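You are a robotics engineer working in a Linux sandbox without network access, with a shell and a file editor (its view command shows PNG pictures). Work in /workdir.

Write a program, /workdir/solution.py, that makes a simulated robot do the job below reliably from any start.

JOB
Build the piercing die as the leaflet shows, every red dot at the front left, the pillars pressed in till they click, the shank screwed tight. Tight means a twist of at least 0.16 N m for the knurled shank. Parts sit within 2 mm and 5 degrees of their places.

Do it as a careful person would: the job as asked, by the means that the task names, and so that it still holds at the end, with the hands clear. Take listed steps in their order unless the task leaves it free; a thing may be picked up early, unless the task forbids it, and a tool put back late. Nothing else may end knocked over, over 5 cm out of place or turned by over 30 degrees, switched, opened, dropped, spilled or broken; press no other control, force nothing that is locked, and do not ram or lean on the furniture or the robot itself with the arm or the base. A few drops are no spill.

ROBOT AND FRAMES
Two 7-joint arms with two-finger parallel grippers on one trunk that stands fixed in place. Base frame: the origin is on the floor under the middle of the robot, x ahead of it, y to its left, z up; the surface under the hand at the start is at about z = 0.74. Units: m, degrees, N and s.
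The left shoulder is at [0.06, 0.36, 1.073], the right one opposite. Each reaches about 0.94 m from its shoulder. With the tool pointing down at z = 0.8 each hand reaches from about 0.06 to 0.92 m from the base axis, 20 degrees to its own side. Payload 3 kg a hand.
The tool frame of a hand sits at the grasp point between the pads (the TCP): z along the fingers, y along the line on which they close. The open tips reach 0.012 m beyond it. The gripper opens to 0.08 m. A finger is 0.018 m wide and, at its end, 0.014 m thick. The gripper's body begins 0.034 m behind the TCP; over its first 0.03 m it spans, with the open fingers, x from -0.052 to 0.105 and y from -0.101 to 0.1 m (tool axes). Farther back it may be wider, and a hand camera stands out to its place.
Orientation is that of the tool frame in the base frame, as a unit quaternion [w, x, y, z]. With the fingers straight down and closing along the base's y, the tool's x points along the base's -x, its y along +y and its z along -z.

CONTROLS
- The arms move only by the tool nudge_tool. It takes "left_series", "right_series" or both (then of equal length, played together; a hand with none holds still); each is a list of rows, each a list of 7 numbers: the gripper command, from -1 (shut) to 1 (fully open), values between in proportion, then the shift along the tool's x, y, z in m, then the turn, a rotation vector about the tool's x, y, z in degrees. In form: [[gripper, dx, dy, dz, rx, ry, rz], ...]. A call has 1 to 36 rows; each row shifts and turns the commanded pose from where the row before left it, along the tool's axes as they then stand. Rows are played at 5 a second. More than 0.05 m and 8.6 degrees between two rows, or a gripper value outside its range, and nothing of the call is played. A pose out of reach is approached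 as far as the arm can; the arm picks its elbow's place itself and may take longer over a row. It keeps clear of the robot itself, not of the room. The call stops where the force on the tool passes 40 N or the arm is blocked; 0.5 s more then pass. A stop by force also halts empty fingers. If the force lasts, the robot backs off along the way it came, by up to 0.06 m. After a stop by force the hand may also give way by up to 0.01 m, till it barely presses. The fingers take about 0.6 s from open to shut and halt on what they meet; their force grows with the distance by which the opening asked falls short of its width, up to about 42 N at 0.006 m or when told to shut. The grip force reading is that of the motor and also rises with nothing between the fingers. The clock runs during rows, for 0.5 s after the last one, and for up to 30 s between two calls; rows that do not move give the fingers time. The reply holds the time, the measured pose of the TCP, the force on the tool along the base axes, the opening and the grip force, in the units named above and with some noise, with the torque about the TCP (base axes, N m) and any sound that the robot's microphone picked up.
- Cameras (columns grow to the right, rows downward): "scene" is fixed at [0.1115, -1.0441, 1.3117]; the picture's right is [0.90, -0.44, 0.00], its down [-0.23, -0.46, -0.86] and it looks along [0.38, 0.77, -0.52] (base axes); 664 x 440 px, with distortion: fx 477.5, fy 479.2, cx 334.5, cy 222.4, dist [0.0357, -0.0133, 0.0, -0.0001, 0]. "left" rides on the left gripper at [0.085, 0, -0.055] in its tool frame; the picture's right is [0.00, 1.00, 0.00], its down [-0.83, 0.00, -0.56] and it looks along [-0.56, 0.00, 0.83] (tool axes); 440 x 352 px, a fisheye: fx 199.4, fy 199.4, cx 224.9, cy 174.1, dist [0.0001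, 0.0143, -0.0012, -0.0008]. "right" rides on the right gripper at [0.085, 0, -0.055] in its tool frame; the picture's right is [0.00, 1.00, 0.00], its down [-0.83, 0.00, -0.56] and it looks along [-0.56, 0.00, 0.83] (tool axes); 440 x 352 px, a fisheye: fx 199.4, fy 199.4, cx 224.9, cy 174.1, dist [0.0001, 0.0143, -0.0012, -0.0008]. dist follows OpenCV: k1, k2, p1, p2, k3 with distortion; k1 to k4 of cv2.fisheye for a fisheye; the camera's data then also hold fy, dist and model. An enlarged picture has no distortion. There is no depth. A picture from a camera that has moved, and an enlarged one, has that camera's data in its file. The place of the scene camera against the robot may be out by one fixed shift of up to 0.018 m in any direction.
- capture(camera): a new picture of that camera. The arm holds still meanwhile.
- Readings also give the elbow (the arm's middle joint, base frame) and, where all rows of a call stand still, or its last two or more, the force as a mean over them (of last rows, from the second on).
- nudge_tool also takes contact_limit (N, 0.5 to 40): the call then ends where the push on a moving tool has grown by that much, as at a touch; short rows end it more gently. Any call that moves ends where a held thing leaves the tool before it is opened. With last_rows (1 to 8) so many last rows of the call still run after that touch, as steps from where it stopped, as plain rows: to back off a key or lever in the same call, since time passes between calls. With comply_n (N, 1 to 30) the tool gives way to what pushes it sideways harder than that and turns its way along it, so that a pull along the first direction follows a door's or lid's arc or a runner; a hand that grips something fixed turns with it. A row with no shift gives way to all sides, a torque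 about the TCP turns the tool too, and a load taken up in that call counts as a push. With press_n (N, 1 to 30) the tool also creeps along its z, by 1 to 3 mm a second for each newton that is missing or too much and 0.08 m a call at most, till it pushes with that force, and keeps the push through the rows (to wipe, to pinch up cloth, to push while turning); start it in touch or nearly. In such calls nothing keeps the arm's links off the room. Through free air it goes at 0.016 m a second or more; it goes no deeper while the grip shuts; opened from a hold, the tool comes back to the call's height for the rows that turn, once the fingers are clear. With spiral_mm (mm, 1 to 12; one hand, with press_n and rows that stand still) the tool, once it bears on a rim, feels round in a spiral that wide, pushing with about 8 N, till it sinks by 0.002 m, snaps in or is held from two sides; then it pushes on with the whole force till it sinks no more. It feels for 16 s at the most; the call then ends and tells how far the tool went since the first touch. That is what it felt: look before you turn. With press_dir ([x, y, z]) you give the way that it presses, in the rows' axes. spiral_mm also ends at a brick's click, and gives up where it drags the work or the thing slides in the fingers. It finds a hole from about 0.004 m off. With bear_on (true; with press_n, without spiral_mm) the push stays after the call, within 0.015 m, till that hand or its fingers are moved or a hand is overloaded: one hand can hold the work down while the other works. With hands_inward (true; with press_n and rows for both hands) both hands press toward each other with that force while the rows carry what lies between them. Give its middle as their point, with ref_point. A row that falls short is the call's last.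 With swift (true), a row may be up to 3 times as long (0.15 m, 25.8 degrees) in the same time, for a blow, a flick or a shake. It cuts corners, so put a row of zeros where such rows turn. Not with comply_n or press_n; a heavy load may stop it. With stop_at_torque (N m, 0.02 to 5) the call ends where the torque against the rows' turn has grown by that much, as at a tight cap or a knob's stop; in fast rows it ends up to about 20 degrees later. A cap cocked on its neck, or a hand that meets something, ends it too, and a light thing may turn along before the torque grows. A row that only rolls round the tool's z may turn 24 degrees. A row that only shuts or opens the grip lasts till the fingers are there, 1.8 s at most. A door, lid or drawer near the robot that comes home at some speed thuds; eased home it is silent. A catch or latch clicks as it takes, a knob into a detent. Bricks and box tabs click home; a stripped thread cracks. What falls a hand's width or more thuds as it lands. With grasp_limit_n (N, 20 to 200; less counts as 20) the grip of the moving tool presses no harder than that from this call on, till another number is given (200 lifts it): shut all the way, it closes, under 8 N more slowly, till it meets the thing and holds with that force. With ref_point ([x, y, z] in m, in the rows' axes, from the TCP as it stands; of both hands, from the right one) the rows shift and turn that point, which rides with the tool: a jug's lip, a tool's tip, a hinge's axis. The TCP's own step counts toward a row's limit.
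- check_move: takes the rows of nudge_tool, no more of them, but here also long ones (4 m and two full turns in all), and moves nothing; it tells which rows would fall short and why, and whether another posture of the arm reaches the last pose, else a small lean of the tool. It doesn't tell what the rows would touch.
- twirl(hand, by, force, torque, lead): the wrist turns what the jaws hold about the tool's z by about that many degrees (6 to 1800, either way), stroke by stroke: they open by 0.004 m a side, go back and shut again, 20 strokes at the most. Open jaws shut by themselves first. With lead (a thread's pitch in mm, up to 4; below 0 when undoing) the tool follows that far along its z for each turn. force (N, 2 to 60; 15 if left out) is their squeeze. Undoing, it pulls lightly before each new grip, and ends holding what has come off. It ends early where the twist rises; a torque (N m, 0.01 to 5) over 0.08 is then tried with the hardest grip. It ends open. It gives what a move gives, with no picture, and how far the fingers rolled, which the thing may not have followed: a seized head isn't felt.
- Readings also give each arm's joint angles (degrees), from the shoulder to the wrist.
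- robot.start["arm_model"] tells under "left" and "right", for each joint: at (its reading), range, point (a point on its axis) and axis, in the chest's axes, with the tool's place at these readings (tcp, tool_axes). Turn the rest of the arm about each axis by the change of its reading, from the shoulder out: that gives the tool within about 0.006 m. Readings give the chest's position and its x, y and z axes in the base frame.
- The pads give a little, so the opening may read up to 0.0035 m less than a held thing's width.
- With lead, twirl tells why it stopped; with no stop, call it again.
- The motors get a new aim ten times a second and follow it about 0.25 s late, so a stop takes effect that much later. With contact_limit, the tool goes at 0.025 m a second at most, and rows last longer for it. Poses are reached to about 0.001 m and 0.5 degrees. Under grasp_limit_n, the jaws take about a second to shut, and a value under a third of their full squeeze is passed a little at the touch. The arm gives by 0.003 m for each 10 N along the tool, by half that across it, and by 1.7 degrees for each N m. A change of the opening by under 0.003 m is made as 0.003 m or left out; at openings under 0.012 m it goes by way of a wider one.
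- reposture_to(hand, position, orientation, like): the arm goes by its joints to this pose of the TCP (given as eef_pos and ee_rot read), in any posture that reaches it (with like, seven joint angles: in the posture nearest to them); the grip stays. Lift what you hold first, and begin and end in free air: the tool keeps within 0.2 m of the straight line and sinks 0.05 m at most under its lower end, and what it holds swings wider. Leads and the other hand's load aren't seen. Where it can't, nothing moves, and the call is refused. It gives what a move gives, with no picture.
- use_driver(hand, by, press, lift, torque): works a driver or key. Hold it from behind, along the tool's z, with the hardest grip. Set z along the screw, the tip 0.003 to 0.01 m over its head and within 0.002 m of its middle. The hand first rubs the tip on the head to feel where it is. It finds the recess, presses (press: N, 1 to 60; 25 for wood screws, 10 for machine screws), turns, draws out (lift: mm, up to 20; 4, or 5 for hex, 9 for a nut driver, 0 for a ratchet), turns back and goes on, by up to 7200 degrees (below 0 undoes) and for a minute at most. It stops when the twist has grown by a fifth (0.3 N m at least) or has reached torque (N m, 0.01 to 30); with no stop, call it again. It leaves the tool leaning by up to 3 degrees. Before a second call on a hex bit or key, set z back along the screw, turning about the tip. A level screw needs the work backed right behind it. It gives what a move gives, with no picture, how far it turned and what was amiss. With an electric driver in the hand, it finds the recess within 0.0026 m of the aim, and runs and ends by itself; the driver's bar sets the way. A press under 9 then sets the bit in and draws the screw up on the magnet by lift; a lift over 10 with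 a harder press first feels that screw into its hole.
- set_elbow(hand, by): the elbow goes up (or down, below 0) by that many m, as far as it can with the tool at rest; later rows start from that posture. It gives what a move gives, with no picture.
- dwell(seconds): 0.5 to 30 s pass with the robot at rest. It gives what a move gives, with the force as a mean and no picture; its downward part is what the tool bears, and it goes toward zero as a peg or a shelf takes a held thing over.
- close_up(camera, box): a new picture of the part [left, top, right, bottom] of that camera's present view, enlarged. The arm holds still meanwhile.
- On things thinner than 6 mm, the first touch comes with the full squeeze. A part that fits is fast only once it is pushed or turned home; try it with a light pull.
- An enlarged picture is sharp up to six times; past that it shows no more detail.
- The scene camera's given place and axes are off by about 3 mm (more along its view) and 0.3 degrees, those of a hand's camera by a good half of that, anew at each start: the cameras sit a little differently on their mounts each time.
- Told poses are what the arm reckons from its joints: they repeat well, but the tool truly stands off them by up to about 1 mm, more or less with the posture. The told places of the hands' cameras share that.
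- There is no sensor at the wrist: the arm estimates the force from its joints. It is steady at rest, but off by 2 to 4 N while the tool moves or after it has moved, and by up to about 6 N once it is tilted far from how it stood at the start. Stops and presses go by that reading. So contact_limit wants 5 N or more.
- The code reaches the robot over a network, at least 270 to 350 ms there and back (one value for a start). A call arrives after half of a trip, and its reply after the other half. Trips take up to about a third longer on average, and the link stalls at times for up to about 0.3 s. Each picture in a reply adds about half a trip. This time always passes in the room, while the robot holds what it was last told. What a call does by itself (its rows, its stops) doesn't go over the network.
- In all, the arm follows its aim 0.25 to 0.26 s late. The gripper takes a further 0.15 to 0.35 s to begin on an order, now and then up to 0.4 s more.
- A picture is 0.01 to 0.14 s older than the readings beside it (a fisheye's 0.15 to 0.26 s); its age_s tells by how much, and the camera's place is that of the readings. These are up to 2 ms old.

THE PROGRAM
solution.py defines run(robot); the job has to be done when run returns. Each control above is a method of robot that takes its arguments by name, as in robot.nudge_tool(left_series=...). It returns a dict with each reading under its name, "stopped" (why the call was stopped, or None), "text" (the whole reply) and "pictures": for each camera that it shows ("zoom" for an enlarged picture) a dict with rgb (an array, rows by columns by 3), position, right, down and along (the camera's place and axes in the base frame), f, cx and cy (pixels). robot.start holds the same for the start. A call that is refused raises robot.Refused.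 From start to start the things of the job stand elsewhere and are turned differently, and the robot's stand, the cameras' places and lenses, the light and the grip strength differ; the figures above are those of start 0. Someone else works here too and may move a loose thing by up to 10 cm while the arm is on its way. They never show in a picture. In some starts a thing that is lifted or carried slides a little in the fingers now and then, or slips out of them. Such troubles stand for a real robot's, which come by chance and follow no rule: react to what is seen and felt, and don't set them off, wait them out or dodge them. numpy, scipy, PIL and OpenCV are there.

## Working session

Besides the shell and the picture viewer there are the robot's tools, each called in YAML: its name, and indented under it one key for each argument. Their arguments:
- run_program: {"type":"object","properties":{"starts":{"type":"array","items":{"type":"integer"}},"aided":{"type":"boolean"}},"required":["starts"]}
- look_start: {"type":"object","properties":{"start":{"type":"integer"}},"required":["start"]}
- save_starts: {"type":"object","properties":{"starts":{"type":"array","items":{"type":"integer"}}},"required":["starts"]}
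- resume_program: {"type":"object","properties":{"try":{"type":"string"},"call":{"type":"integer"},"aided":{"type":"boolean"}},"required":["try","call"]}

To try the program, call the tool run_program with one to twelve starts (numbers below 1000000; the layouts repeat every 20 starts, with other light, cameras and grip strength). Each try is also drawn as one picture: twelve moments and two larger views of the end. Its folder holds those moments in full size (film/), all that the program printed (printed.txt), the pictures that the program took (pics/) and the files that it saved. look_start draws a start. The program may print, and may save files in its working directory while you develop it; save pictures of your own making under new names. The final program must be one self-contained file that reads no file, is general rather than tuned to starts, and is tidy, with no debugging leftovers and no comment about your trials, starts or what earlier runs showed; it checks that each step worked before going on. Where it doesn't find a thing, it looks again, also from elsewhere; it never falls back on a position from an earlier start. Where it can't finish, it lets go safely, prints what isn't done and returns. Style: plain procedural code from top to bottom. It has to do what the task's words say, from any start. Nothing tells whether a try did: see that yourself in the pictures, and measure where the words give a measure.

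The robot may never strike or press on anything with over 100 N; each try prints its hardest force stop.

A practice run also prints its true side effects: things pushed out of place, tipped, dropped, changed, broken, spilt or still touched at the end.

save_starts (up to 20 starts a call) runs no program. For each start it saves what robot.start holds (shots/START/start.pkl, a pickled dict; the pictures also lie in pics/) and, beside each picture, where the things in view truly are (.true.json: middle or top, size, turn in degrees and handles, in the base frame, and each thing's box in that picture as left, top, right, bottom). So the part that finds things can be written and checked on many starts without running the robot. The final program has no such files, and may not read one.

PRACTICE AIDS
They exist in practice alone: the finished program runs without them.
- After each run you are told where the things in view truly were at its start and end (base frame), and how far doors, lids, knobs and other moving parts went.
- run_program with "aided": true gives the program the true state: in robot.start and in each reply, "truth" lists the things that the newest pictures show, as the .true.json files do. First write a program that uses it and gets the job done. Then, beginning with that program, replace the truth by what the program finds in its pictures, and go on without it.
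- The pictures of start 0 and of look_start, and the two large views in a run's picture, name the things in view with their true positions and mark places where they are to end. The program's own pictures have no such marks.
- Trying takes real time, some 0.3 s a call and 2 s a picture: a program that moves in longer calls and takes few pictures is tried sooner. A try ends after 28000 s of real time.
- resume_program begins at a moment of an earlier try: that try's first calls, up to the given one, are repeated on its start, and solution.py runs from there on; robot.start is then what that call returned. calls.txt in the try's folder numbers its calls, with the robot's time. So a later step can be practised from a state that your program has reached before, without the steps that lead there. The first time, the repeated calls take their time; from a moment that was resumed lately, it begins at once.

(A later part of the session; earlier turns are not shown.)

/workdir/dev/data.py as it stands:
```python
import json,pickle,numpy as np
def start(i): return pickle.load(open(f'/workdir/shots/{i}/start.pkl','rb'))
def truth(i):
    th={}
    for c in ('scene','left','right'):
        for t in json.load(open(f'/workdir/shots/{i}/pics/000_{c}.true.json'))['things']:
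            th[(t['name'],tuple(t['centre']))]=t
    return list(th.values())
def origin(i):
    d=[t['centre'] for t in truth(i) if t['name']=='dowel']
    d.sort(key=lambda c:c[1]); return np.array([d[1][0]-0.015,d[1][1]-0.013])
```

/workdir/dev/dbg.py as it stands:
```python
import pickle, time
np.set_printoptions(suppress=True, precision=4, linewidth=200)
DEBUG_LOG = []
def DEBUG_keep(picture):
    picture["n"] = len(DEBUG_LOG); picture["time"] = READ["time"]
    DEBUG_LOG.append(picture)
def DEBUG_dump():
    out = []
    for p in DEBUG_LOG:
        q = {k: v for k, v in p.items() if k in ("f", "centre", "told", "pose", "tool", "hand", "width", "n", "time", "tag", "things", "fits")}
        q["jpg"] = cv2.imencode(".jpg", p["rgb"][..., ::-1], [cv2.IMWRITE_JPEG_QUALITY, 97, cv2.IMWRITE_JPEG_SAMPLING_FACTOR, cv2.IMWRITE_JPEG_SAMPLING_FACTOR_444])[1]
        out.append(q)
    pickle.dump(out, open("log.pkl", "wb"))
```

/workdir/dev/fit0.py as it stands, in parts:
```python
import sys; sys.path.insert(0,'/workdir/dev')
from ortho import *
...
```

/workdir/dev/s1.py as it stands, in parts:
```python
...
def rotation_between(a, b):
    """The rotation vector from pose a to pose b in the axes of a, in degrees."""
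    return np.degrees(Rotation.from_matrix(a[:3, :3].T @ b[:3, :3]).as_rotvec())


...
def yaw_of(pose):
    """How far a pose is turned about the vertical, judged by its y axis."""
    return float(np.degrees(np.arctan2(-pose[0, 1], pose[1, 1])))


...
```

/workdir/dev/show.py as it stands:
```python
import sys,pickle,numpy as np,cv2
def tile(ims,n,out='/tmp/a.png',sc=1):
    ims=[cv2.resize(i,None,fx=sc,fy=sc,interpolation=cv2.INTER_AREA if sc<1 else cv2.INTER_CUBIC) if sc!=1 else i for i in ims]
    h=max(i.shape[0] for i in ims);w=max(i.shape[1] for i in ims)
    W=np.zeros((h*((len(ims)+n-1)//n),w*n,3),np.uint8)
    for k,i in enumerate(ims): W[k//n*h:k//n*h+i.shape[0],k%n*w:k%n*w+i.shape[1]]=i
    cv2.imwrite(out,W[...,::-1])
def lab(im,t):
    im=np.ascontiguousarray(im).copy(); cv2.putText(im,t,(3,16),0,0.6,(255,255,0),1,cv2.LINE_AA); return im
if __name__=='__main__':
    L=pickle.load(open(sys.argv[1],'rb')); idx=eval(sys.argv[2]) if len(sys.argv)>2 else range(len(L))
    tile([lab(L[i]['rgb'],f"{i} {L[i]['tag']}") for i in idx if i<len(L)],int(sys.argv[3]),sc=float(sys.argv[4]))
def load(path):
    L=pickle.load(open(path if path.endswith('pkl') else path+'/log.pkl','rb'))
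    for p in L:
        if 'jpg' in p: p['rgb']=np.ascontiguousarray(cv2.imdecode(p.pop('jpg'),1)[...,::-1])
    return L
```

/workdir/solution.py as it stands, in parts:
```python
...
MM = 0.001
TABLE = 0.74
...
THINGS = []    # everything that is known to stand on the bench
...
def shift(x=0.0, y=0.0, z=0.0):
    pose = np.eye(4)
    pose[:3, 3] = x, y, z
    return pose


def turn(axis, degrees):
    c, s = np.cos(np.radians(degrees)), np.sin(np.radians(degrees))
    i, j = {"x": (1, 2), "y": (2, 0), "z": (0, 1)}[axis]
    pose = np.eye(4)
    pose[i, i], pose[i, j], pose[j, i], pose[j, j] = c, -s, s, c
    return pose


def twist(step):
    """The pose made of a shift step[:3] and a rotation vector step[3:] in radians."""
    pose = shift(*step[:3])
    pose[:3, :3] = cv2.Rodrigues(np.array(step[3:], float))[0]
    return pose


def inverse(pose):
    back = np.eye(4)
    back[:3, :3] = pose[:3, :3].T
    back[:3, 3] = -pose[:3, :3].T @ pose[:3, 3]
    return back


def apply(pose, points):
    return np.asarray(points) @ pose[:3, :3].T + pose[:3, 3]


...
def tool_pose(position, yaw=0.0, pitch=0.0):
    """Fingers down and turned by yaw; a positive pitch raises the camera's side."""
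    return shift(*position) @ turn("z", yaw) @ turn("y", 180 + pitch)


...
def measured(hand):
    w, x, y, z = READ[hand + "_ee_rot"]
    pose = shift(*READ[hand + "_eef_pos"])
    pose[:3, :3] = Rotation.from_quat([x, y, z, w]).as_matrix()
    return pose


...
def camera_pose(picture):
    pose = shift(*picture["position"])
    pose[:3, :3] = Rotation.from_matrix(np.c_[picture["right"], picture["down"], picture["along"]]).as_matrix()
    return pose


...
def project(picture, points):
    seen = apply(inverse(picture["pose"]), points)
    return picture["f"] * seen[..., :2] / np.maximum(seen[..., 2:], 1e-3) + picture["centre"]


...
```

```bash
cd /workdir/dev; cat > s2.py <<'EOF'
# ---------------------------------------------------------------- shapes (given in mm)
# An edge point is a row of place and direction. A solid is a row of x, y, bottom, top, half length and
# half width; a half width of 0 makes it a cylinder.

def ring(radius, z, x=0.0, y=0.0):
    angle = np.linspace(0, 2 * np.pi, int(16 + 2 * radius), endpoint=False)
    c, s = np.cos(angle), np.sin(angle)
    return np.c_[(x + radius * c) * MM, (y + radius * s) * MM, np.full(len(c), z * MM), -s, c, 0 * c]


def line(a, b, spacing=5.0):
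    a, b = np.array(a, float), np.array(b, float)
    count = max(int(np.linalg.norm(b - a) / spacing), 2)
    share = (np.arange(count)[:, None] + 0.5) / count
    return np.c_[(a + share * (b - a)) * MM, np.tile((b - a) / np.linalg.norm(b - a), (count, 1))]


def outline(length, width, z, x=0.0):
    corners = [(x + i * length / 2, j * width / 2, z) for i, j in ((-1, -1), (1, -1), (1, 1), (-1, 1))]
    return np.vstack([line(corners[i - 1], corners[i]) for i in range(4)])


def turned_part(steps, face, bore=None):
    """A round part, from its steps (radius, bottom, top), its top face's radius and its bore's."""
    radius, _, height = steps[-1]
    edges = [ring(face, height)] + ([ring(bore, height)] if bore else [])
    return {"round": True, "height": height * MM, "width": 2 * radius * MM, "edges": np.vstack(edges),
            "radius": face * MM, "solids": np.array([[0, 0, low, high, r, 0] for r, low, high in steps]) * MM}


def plate_part(length, width, height, holes, dot):
    """A plate, with its holes (x, y, radius at the top) and its red dot (x, y, radius)."""
    edges = [outline(length, width, height)] + [ring(r, height, x, y) for x, y, r in holes + [dot]]
    return {"round": False, "height": height * MM, "width": width * MM, "edges": np.vstack(edges),
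            "radius": length / 2 * MM, "dot": np.array([dot[0], dot[1], height]) * MM,
            "solids": np.array([[0, 0, 0, height, length / 2, width / 2]]) * MM}


SIZES = ("small", "medium", "large")
ROW = (-24, 0, 25)
DOWEL_HOLES = [(-44, -15, 7.3), (46, 11, 7.3)]
PILLAR_HOLES = [(-76, 0, 10.3), (76, 0, 10.3)]

SHAPES = {
    "lower shoe": plate_part(220, 110, 25, DOWEL_HOLES + PILLAR_HOLES, (-96, -42, 6)),
    "die block": plate_part(112, 54, 16, DOWEL_HOLES + list(zip(ROW, (0, 0, 0), (8.3, 9.8, 11.3))), (-26, -20, 4.8)),
    "stripper plate": plate_part(188, 50, 8, PILLAR_HOLES + list(zip(ROW, (0, 0, 0), (4.8, 5.8, 6.8))), (-86, -18, 4.8)),
    "punch plate": plate_part(188, 50, 10, PILLAR_HOLES + list(zip(ROW, (0, 0, 0), (6.3, 7.3, 8.3))), (-86, -18, 4.8)),
    "upper shoe": plate_part(192, 54, 25, PILLAR_HOLES, (-88, -20, 4.8)),
    "dowel": turned_part([(6, 0, 28)], 5),
    "pillar": turned_part([(9, 0, 130)], 7),
    "collar": turned_part([(15, 0, 30)], 14.3, 10.3),
    "spring": turned_part([(15, 0, 32)], 15, 10),
    "shank": turned_part([(5, 0, 12), (15.2, 12, 52)], 13),
    "rack": {"round": False, "height": 30 * MM, "radius": 100 * MM, "edges": outline(200, 44, 30),
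             "solids": np.array([[0, 0, 0, 30, 100, 22], [0, 0, 0, 6, 122, 12]]) * MM},
}
for size, step in zip(SIZES, range(3)):
    SHAPES[size + " button"] = turned_part([(7 + 1.5 * step, 0, 26)], 6.2 + 1.5 * step, 3.9 + step)
    SHAPES[size + " punch"] = turned_part([(3 + step, 0, 19), (5 + step, 19, 46), (8 + step, 46, 56)], 7.2 + step)
SHAPES["upper shoe"]["edges"] = np.vstack([SHAPES["upper shoe"]["edges"], ring(19, 33), ring(6, 33)])
SHAPES["upper shoe"]["solids"] = np.vstack([SHAPES["upper shoe"]["solids"], np.array([0, 0, 25, 33, 19, 0]) * MM])


def hand_solids(gap):
    """The gripper as boxes in its tool frame."""
    half = gap / 2 / MM
    boxes = [[0, side * (half + 7), -8, 12, 10, 7] for side in (-1, 1)]
    boxes += [[0, side * (half + 13), -36, -8, 11, 13] for side in (-1, 1)]
    boxes += [[0, 0, -60, -34, 23, 101], [0, 0, -105, -60, 32, 103], [-41, 0, -100, -54, 11, 18],
              [88, 0, -85, -48, 18, 14], [57, 0, -110, -72, 28, 6], [0, 0, -215, -105, 46, 0]]
    return np.array(boxes) * MM


def new_thing(kind, pose, state="loose"):
    return {"kind": kind, "pose": pose, "state": state, **SHAPES[kind]}


def standing(x, y, yaw=0.0, z=TABLE):
    return shift(x, y, z) @ turn("z", yaw)


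def corners_of(thing):
    """The corners of the boxes round a thing's solids."""
    corners = [(x + i * a, y + j * (b or a), z) for x, y, low, high, a, b in thing["solids"]
               for i in (-1, 1) for j in (-1, 1) for z in (low, high)]
    return apply(thing["pose"], corners)


def top_of(thing):
    return apply(thing["pose"], [0, 0, thing["height"]])


def distance_to(solids, points):
    """How far each point, given in the solids' frame, is outside of them."""
    nearest = np.full(len(points), 9.0)
    for x, y, low, high, a, b in solids:
        dx, dy = np.abs(points[:, 0] - x), np.abs(points[:, 1] - y)
        gaps = [dx - a, dy - b] if b else [np.hypot(dx, dy) - a]
        gaps = np.array(gaps + [np.maximum(low - points[:, 2], points[:, 2] - high)])
        nearest = np.minimum(nearest, np.linalg.norm(np.maximum(gaps, 0), axis=0) + np.minimum(gaps.max(0), 0))
    return nearest


def blocked(solids, eye, points, grow):
    """Which points the solids hide from the eye, all given in the solids' frame."""
    rays = points - eye
    rays[np.abs(rays) < 1e-9] = 1e-9
    hidden = np.zeros(len(points), bool)
    for x, y, low, high, a, b in solids:
        spans = [(np.array([[low + 0.3 * MM], [high - 0.3 * MM]]) - eye[2]) / rays[:, 2]]
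        if b:
            spans += [(middle + np.array([[-1], [1]]) * (half + grow) - eye[i]) / rays[:, i]
                      for i, middle, half in ((0, x, a), (1, y, b))]
        else:
            away = eye[:2] - [x, y]
            square = (rays[:, :2] ** 2).sum(1)
            closest = -rays[:, :2] @ away / square
            room = closest ** 2 - (away @ away - (a + grow) ** 2) / square
            spans.append(closest + np.array([[-1], [1]]) * np.sqrt(np.maximum(room, 0)))
        spans = np.array(spans)
        hidden |= np.maximum(spans.min(1).max(0), 0) < np.minimum(spans.max(1).min(0), 1) - 1e-6
    return hidden


EOF
cat > s4.py <<'EOF'
# ---------------------------------------------------------------- fitting shapes to pictures

def in_sight(picture, points, own=None):
    """Which points lie in the picture with nothing known before them."""
    pixels = project(picture, points)
    seen = (pixels > 3).all(1) & (pixels < np.array(picture["rgb"].shape[1::-1]) - 4).all(1)
    screens = [(picture["tool"], hand_solids(picture["width"])[:6], 1.5 * MM)]
    screens += [(thing["pose"], thing["solids"], 0.5 * MM) for thing in picture.get("scene", THINGS)
                if own is None or thing["solids"] is not own["solids"] or thing.get("self", thing) is not own]
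    if own is not None:
        screens.append((own["pose"], own["solids"], -0.7 * MM))
    for pose, solids, grow in screens:
        if seen.any():
            back = inverse(pose)
            seen[seen] = ~blocked(solids, apply(back, picture["pose"][:3, 3]), apply(back, points[seen]), grow)
    return seen


def edges_in(picture, thing):
    """The thing's edge points that the picture should show, in the thing's frame."""
    edges = [thing["edges"]]
    if thing["round"]:
        eye = apply(inverse(thing["pose"]), picture["pose"][:3, 3])
        for _, _, low, high, radius, _ in thing["solids"] / MM:
            if np.hypot(*eye[:2]) > 1.3 * radius * MM:
                for side in (-1, 1):
                    angle = np.arctan2(eye[1], eye[0]) + side * np.arccos(radius * MM / np.hypot(*eye[:2]))
                    x, y = radius * np.cos(angle), radius * np.sin(angle)
                    edges.append(line((x, y, low + 2), (x, y, high - 3), 2.5))
    edges = np.vstack(edges)
    return edges[in_sight(picture, apply(thing["pose"], edges[:, :3]), thing)]


def smooth(picture):
    if "smooth" not in picture:
        picture["smooth"] = cv2.GaussianBlur(16 * np.sqrt(picture["rgb"].astype(np.float32) + 8), (0, 0), 0.7)
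    return picture["smooth"]


def pixels_and_normals(picture, pose, edges):
    pixels = project(picture, apply(pose, edges[:, :3]))
    along = project(picture, apply(pose, edges[:, :3] + 0.1 * MM * edges[:, 3:])) - pixels
    along /= np.linalg.norm(along, axis=1, keepdims=True) + 1e-12
    return pixels, along[:, ::-1] * [1, -1]


def nearest_edges(picture, pixels, normals, blur):
    """For each pixel, how far along its normal the likeliest edge lies, and how much that counts."""
    steps = np.arange(-int(3 * blur) - 2.5, int(3 * blur) + 2.6, 0.5)
    profile = 0
    for aside in (-1.5, 0, 1.5):
        places = (pixels + aside * normals[:, ::-1] * [-1, 1])[:, None] + steps[:, None] * normals[:, None]
        profile = profile + cv2.remap(smooth(picture), places.astype(np.float32), None, cv2.INTER_CUBIC,
                                      borderMode=cv2.BORDER_REPLICATE) / 3
    slope = np.linalg.norm(profile[:, 2:] - profile[:, :-2], axis=2)
    before, peak, after = slope[:, :-2], slope[:, 1:-1], slope[:, 2:]
    offsets = steps[2:-2] + 0.25 * (before - after) / np.minimum(before - 2 * peak + after, -1e-6)
    strength = np.where((peak >= before) & (peak > after) & (peak > 2), peak / (peak + 8), 0)
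    weights = strength * np.exp(-0.5 * np.minimum(np.abs(offsets) / blur, 9) ** 2)
    best = weights.argmax(1)[:, None]
    return np.take_along_axis(offsets, best, 1)[:, 0], np.take_along_axis(weights, best, 1)[:, 0]


def leverage(frame, points, forces):
    """How the misfits change with a small shift and turn of the frame that carries the points."""
    forces = forces @ frame[:3, :3]
    return np.c_[forces, np.cross(apply(inverse(frame), points), forces)]


def fit(thing, pictures, play, pivot=None, reach=2.0 * MM, mount_play=None):
    """Move the thing till its edges lie on those in the pictures. Returns how well they do, from 0 to 1.

    play tells how far it may shift (mm) and turn (degrees) along the axes of the pivot. With mount_play
    the camera's seat on the hand is fitted too.
    """
    pivot = thing["pose"] if pivot is None else pivot
    grip = inverse(pivot) @ thing["pose"]
    units = np.tile(np.r_[[MM] * 3, [np.radians(1)] * 3], 2)
    play = np.r_[play, np.zeros(6) if mount_play is None else mount_play] * units
    moved, score = np.zeros(12), 0.0
    for count, share in enumerate((1, 0.7, 0.5, 0.35, 0.25, 0.15, 0.1, 0, 0, 0)):
        if count in (0, 4):
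            shown = [edges_in(picture, thing) for picture in pictures]
        matrix, target, counted = np.eye(12), -moved, []
        for picture, edges in zip(pictures, shown):
            if len(edges) < 6:
                continue
            points = apply(thing["pose"], edges[:, :3])
            seen = apply(inverse(picture["pose"]), points)
            scale = picture["f"] / seen[:, 2].mean()
            pixels, normals = pixels_and_normals(picture, thing["pose"], edges)
            offsets, weights = nearest_edges(picture, pixels, normals, max(share * reach * scale, 0.9, 0.15 * MM * scale))
            forces = np.c_[normals, -(normals * seen[:, :2]).sum(1) / seen[:, 2]] * picture["f"] / seen[:, 2:]
            forces = forces @ picture["pose"][:3, :3].T
            rates = np.c_[leverage(pivot, points, forces), -leverage(picture["pose"], points, forces)] * play
            trust = weights / (1 + (0.3 * MM * scale) ** 2)
            matrix += rates.T @ (rates * trust[:, None])
            target += rates.T @ (trust * offsets)
            counted.append(weights)
        if not counted:
            return 0.0
        step = np.linalg.solve(matrix, target)
        moved += step
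        pivot = pivot @ twist((step * play)[:6])
        thing["pose"] = pivot @ grip
        if mount_play is not None:
            for picture in pictures:
                picture["pose"] = picture["pose"] @ twist((step * play)[6:])
        score = float(np.concatenate(counted).mean())
    return score


EOF
cat > build.sh <<'EOF'
#!/bin/bash
# usage: build.sh [main-file]  -> dev/prog.py (importable) and /workdir/solution.py when a main is given
cd /workdir/dev
cat $(ls s[0-9]*.py | grep -v '^s9' | sort) dbg.py > prog.py
if [ -n "$1" ]; then cat prog.py "$@" > /workdir/solution.py; fi
EOF
chmod +x build.sh; ./build.sh
cat > tl.py <<'EOF'
import sys; sys.path.insert(0,'/workdir/dev')
from prog import *
import prog
from show import *
from data import *
def draw(p,things,sc=2,gamma=.7,all=False):
    im=cv2.resize((255*(p['rgb']/255.)**gamma).astype(np.uint8),None,fx=sc,fy=sc,interpolation=cv2.INTER_CUBIC)
    for t in things:
        e=edges_in(p,t)
        for u in (project(p,apply(t['pose'],e[:,:3]))+.5)*sc-.5:
            if abs(u).max()<5000: cv2.circle(im,(int(round(u[0])),int(round(u[1]))),1 if sc>1 else 0,(0,255,0),-1)
    return im
CAM=inverse(np.array(tool_pose([0,0,0])))@np.eye(4)
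def old(p):
    told=camera_pose(p); s=p['state']; h=p['hand']
    w,x,y,z=s[h+'_ee_rot']; T=shift(*s[h+'_eef_pos']); T[:3,:3]=Rotation.from_quat([x,y,z,w]).as_matrix()
    return dict(rgb=p['rgb'],f=p['f'],centre=np.array([p['cx'],p['cy']]),told=told,pose=told.copy(),tool=T,hand=h,width=0.08,tag=p['tag'])
def kind_of(n):
    return {'stop collar':'collar','pillar spring':'spring','upper die shoe':'upper shoe'}.get(n,n.replace('die button','button'))
def true_things(i):
    return [new_thing(kind_of(t['name']),standing(t['centre'][0],t['centre'][1],t['yaw'],t['foot_top_z'][0])) for t in truth(i)]
def six(P): return np.r_[P[:3,3]*1000,np.degrees(Rotation.from_matrix(P[:3,:3]).as_rotvec())].round(2)
EOF
cat > t1.py <<'EOF'
from tl import *
import time
L=[old(p) for p in pickle.load(open('/workdir/runs/004_start0/log.pkl','rb'))]
shoe=new_thing('lower shoe',standing(.525,-.24,-90)); T=true_things(0); THINGS[:]=T+[shoe]
t=time.time()
for r in (4,1.5): s=fit(shoe,L[:15],[5,5,2,0,0,2],reach=r*MM,mount_play=[3,3,3,.4,.4,.4]); print(s,six(shoe['pose']),six(inverse(L[0]['told'])@L[0]['pose']),time.time()-t)
M=inverse(L[0]['told'])@L[0]['pose']
for p in L: p['pose']=p['told']@M
ims=[]
for tag,k in dict(die='die block',punchplate='punch plate',upper='upper shoe',bs='small button',bm='medium button',bl='large button',ps='small punch',pm='medium punch',pl='large punch',spring='spring',collar='collar').items():
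    P=[p for p in L if p['tag']==tag]
    th=min([t for t in T if t['kind']==k],key=lambda t:np.linalg.norm(project(P[0],top_of(t))-220))
    p0=th['pose'].copy()
    s=fit(th,P,[3,3,2,0,0,2]); print(k,round(s,2),six(th['pose'])-six(p0))
    for p in P[:2]:
        t2=dict(th); THINGS.remove(th) if False else None
        p['scene']=[t for t in THINGS if t is not th]
        s=fit(t2,[p],[3,3,2,0,0,2]); print('    ',round(s,2),six(t2['pose'])-six(th['pose']),p['f'])
    ims+=[draw(P[0],[th]),draw(P[1],[th])]
tile(ims[6:],4,sc=.55)
EOF
python3 t1.py
```

```text
0.5437990579383263 [ 525.09 -239.11  740.16   -0.     -0.    -90.4 ] [1.61 1.36 0.84 0.16 0.02 0.27] 0.3424828052520752
0.5434358916609248 [ 525.01 -239.08  740.28   -0.     -0.    -90.65] [ 1.96  1.44  0.74  0.16 -0.12  0.47] 0.5830326080322266
die block 0.69 [ 0.02  0.34  1.46  0.    0.   -1.08]
     0.83 [ 0.24  0.   -0.47  0.    0.    0.  ] 610.6
     0.73 [ 0.32  0.09 -0.28  0.    0.    0.02] 1260.3
punch plate 0.78 [ 0.54  0.29  1.79  0.    0.   -0.32]
     0.85 [0.   0.08 0.06 0.   0.   0.  ] 389.5
     0.82 [0.11 0.32 0.3  0.   0.   0.02] 821.7
upper shoe 0.52 [-0.13  0.85 -0.89 -0.   -0.   -0.29]
     0.6 [ 0.06  0.13 -0.19  0.    0.    0.01] 395.1
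     0.49 [ 0.26  0.27 -0.43  0.    0.    0.02] 831.6
small button 0.37 [-0.27  1.18 -1.28  0.    0.    0.  ]
     0.62 [-0.05 -0.34  1.73  0.    0.    0.  ] 1231.1
     0.31 [ 1.2   0.28 -0.44  0.    0.    0.01] 1641.4
medium button 0.32 [-0.32  1.59 -1.26  0.    0.    0.  ]
     0.6 [-0.09 -0.43  2.18  0.    0.    0.  ] 1226.7
     0.32 [1.43 0.4  0.24 0.   0.   0.  ] 1641.4
large button 0.32 [-0.03  1.89 -0.67  0.    0.    0.  ]
     0.61 [-0.1  -0.37  2.03  0.    0.    0.  ] 1235.5
     0.72 [0.91 0.   1.62 0.   0.   0.  ] 1641.4
small punch 0.49 [1.27 0.74 1.61 0.   0.   0.  ]
     0.81 [-1.47 -0.06  0.19  0.    0.    0.  ] 1222.3
     0.71 [ 0.   -0.02  0.03  0.    0.    0.  ] 1641.4
medium punch 0.42 [ 1.59  1.06  1.93  0.    0.   -0.01]
     0.78 [-1.24  0.09 -0.13  0.    0.    0.  ] 1235.5
     0.63 [ 0.02 -0.27  0.29  0.    0.    0.  ] 1641.4
large punch 0.46 [1.26 0.82 2.44 0.   0.   0.  ]
     0.8 [-1.35 -0.07 -0.52  0.    0.    0.  ] 1226.7
     0.71 [ 0.01  0.5  -0.53  0.    0.    0.  ] 1641.4
spring 0.32 [ 0.73  1.34 -1.76  0.    0.    0.  ]
     0.39 [-0.34  0.4  -2.33  0.    0.    0.02] 1226.7
     0.34 [ 1.04  3.27 -2.98  0.    0.   -0.02] 1641.4
collar 0.35 [ 0.05  2.45 -0.92  0.    0.    0.01]
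     0.7 [-0.08 -0.26  1.27  0.    0.   -0.01] 1242.1
     0.7 [1.36 0.81 1.05 0.   0.   0.  ] 1641.4
```

View /tmp/a.png

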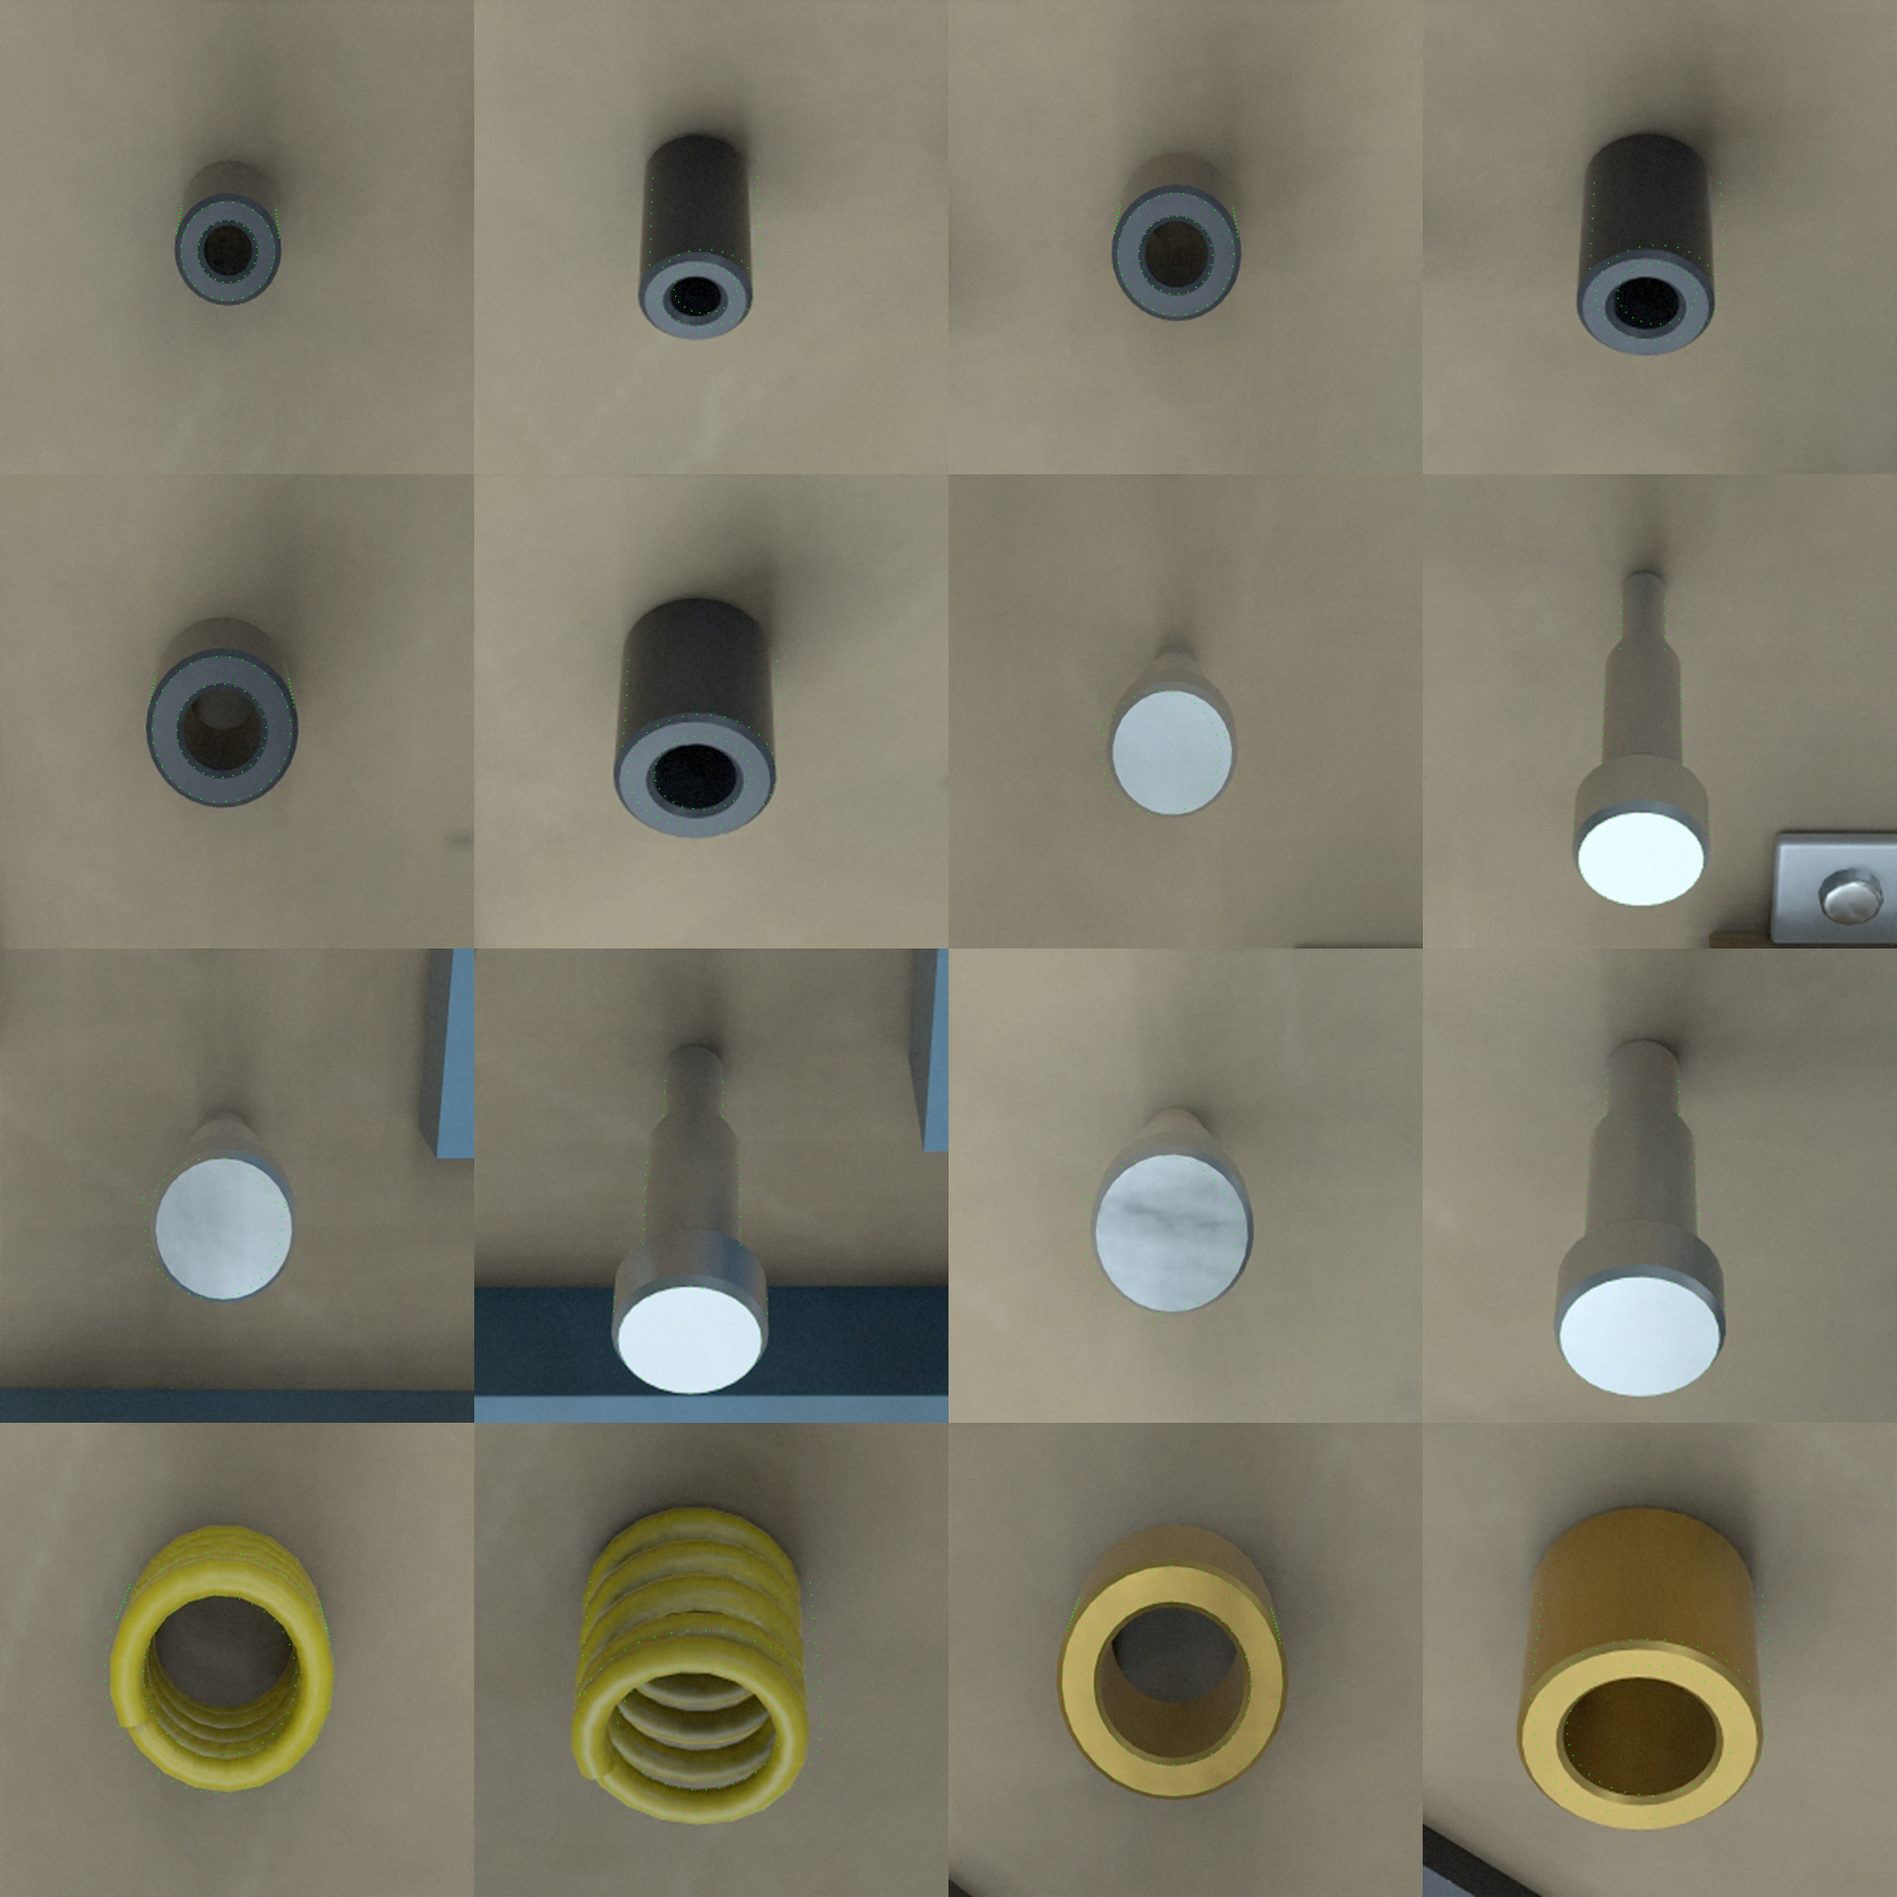

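```bash
cd /workdir/dev; cat > t2.py <<'EOF'
from tl import *
L=[old(p) for p in pickle.load(open('/workdir/runs/004_start0/log.pkl','rb'))]
shoe=new_thing('lower shoe',standing(.525,-.24,-90)); T=true_things(0); THINGS[:]=T+[shoe]
for p in L[:15]:
    shoe['pose']=standing(.525,-.24,-90)
    for r in (5,1.5): s=fit(shoe,[p],[5,5,5,1,1,2],reach=r*MM)
    print(round(s,2),six(standing(-.24,-.525,90,-.74)@shoe['pose']),p['tool'][:3,3].round(3),round(yaw_of(p['tool'])),round(p['f']))
    p['im']=draw(p,[shoe])
tile([L[i]['im'] for i in (0,1,2,5)],2,sc=1)
EOF
python3 t2.py
```

```text
0.54 [ 1.3  -1.09  0.53 -0.75 -0.02 -0.13] [ 0.532 -0.221  0.967] 0 408
0.65 [ 1.5  -0.54 -0.46 -0.16 -0.17 -0.25] [ 0.532 -0.221  0.967] 0 864
0.67 [ 1.02 -0.85  0.34 -0.14 -0.37 -0.23] [ 0.532 -0.221  0.967] 0 864
0.54 [-1.23 -2.16  0.59 -0.15 -0.21 -0.21] [ 0.53  -0.221  0.967] -80 408
0.61 [-0.89 -2.    0.75 -0.14  0.1  -0.17] [ 0.53  -0.221  0.967] -80 1057
0.67 [-1.41 -1.89 -0.21  0.48  0.19 -0.21] [ 0.53  -0.221  0.967] -80 691
0.54 [ 1.48 -1.02  0.79 -0.75 -0.02 -0.14] [ 0.531 -0.219  0.967] 0 408
0.65 [ 1.7  -0.45 -0.3  -0.16 -0.16 -0.25] [ 0.531 -0.219  0.967] 0 866
0.67 [ 1.24 -0.75  0.39 -0.15 -0.36 -0.22] [ 0.531 -0.219  0.967] 0 866
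0.55 [-0.07  2.2  -0.56 -0.33  0.43 -0.25] [ 0.53  -0.219  0.967] 90 408
0.66 [ 0.21  2.16 -1.41 -0.1  -0.21 -0.18] [ 0.53  -0.219  0.967] 90 685
0.66 [-0.05  2.09  0.66 -0.   -0.11 -0.24] [ 0.53  -0.219  0.967] 90 1057
0.55 [-3.04  1.71  0.64  0.35  0.26 -0.26] [ 0.529 -0.22   0.967] 170 407
0.56 [-0.21  2.27 -0.44 -0.3   0.47 -0.23] [ 0.53  -0.218  0.967] 90 408
0.54 [ 1.59 -1.02  0.76 -0.76 -0.03 -0.14] [ 0.531 -0.22   0.967] 0 407
```

View /tmp/a.png

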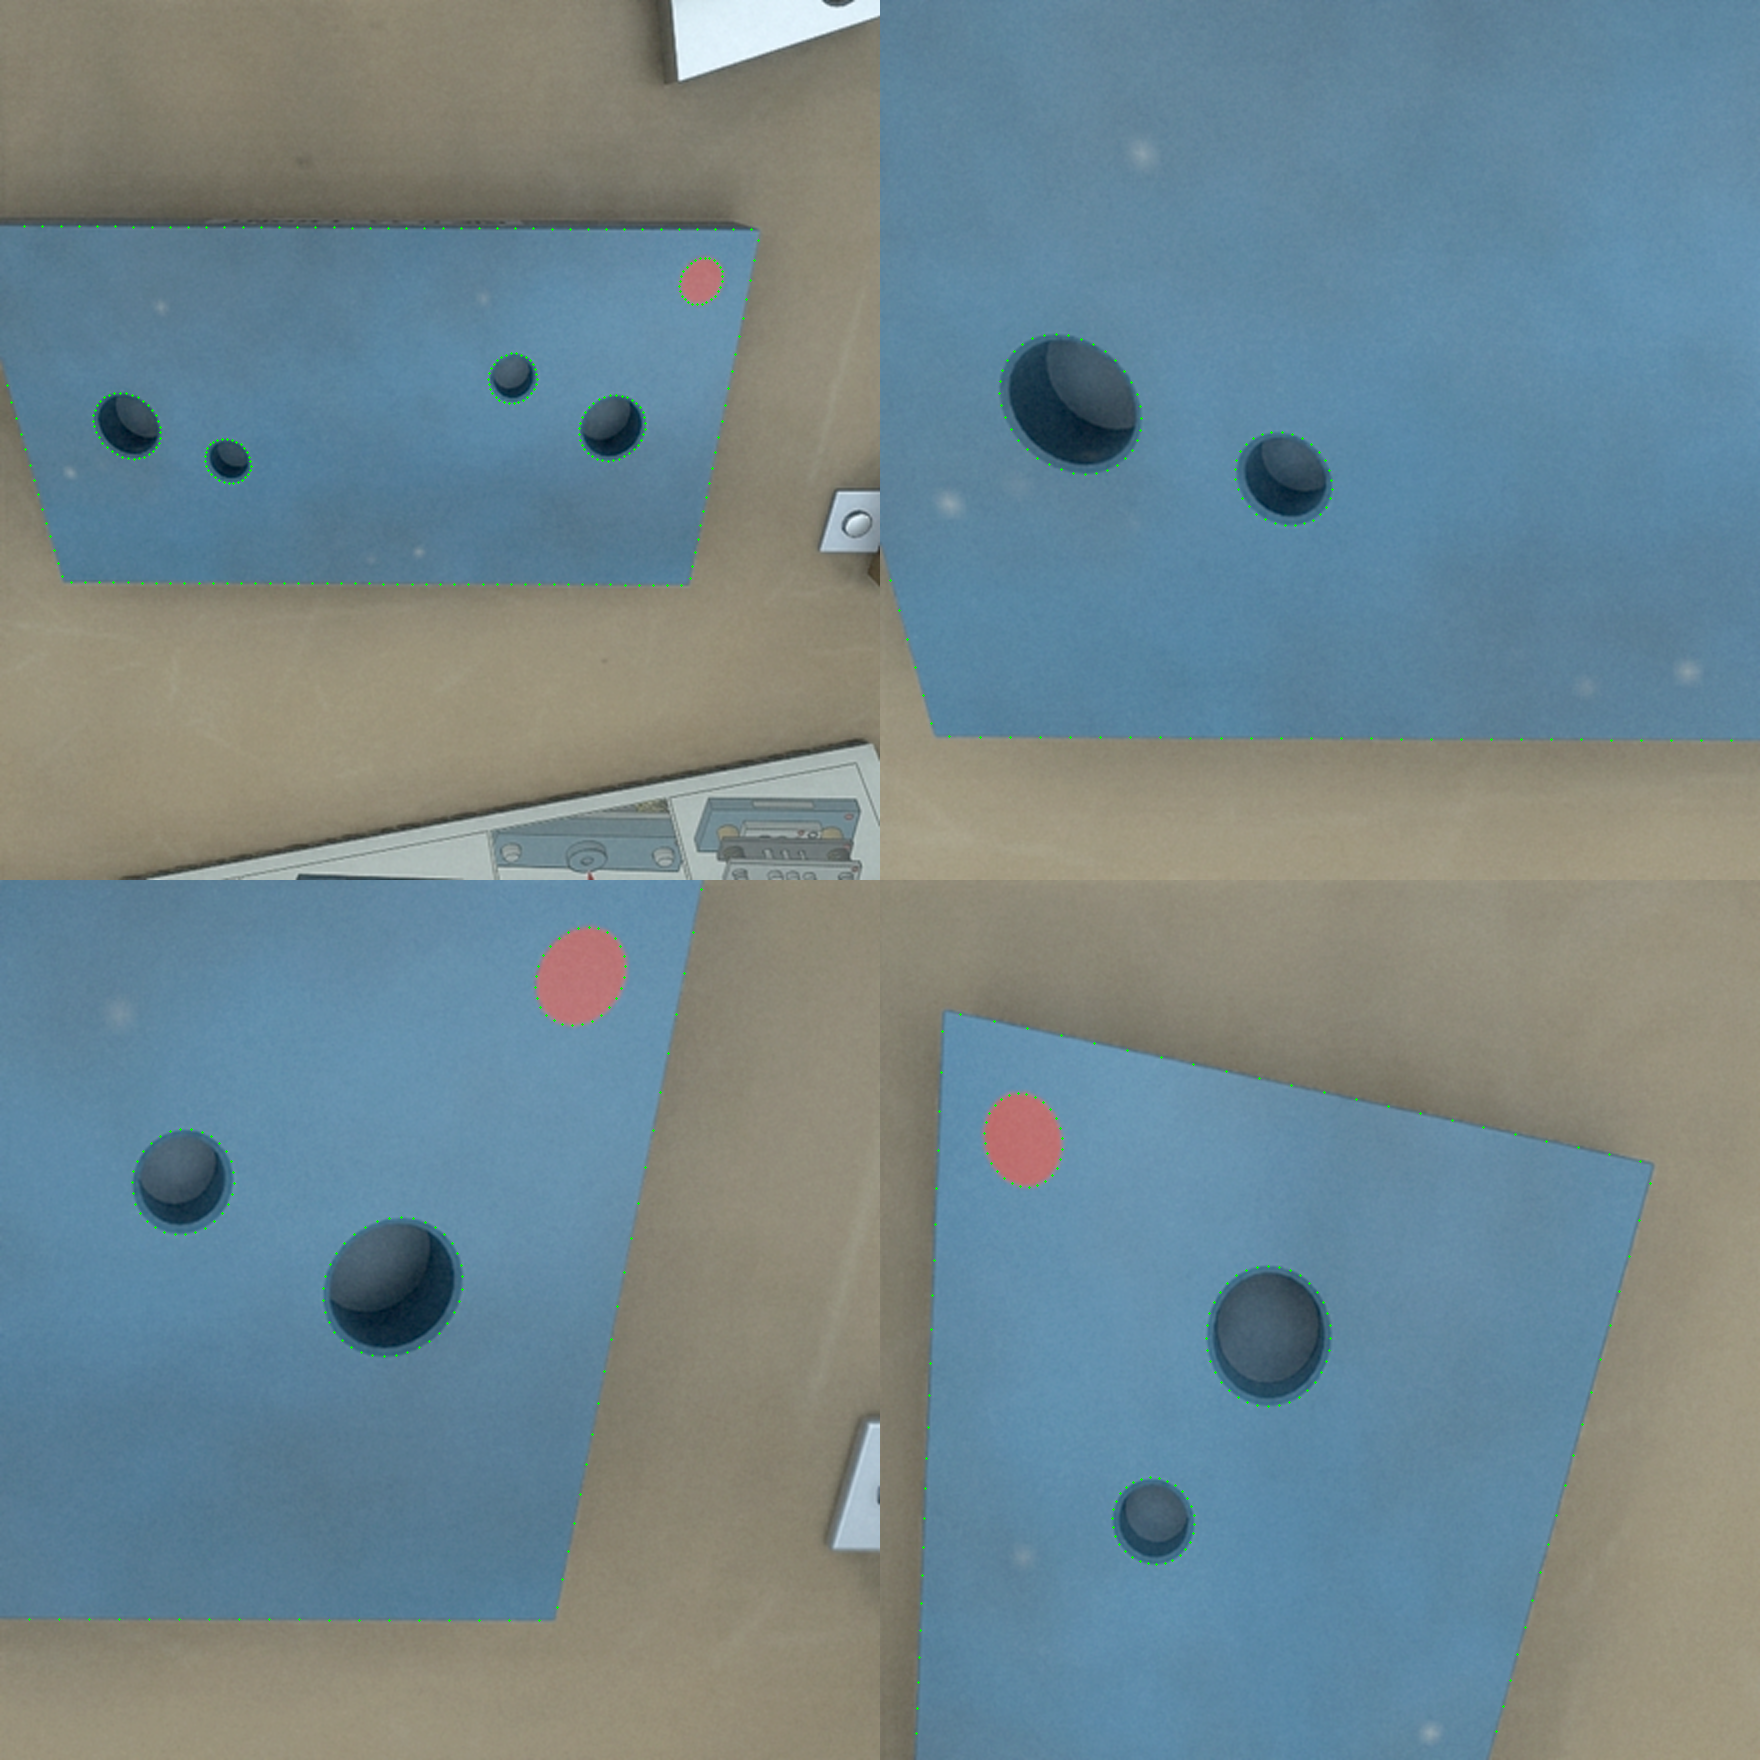

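```bash
cd /workdir/dev; cat > t3.py <<'EOF'
from tl import *
L=[old(p) for p in pickle.load(open('/workdir/runs/004_start0/log.pkl','rb'))]
for a,b in ((0,1),(0,2),(3,4),(3,5),(9,10),(9,11),(19,20),(23,24)):
    A,B=L[a],L[b]; k=A['f']/B['f']
    M=np.array([[k,0,A['centre'][0]-k*B['centre'][0]],[0,k,A['centre'][1]-k*B['centre'][1]]],np.float32)
    g=lambda p,s:cv2.GaussianBlur(p['rgb'][...,2].astype(np.float32),(0,0),s)
    _,W=cv2.findTransformECC(g(B,1.2/k),g(A,1),M.copy(),cv2.MOTION_AFFINE,(3,200,1e-7),None,1)
    print(a,b,round(k,3),((W-M)@[220,220,1])/(1-k),(W[:,:2]/k).ravel(), rotation_between(A['told'],B['told']))
P=pickle.load(open('/workdir/runs/004_start0/log.pkl','rb'))[0]; print(P['right'],P['position'],P['f'],P['cx'])
EOF
python3 t3.py
```

```text
0 1 0.472 [-0.1176 -0.057 ] [1.0011 0.0007 0.0008 0.9997] [0. 0. 0.]
0 2 0.472 [-0.1742 -0.2353] [ 1.0005 -0.0005  0.0003  1.0004] [0. 0. 0.]
3 4 0.386 [-0.387  -0.4578] [ 0.998  -0.0016  0.0002  1.0004] [0. 0. 0.]
3 5 0.591 [-0.4296 -0.2384] [ 1.0002  0.0005 -0.0003  1.0003] [ 0.0004 -0.0028  0.    ]
9 10 0.595 [-0.1195 -0.371 ] [ 1.0006 -0.0002 -0.0009  0.9994] [-0.0047 -0.0024 -0.0016]
9 11 0.385 [-0.4209 -0.35  ] [0.999  0.0007 0.0003 1.0007] [-0.0047 -0.0024 -0.0016]
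19 20 0.474 [-0.44   -0.5789] [ 0.9992  0.0046 -0.0003  0.9993] [-0.      0.0024  0.0016]
23 24 0.475 [-0.5618 -0.4993] [ 0.9959 -0.0029 -0.0014  0.9983] [-0.     -0.0016  0.0024]
[-0.0018  1.     -0.0013] [ 0.4469 -0.22    1.0221] 407.7 218.1
```

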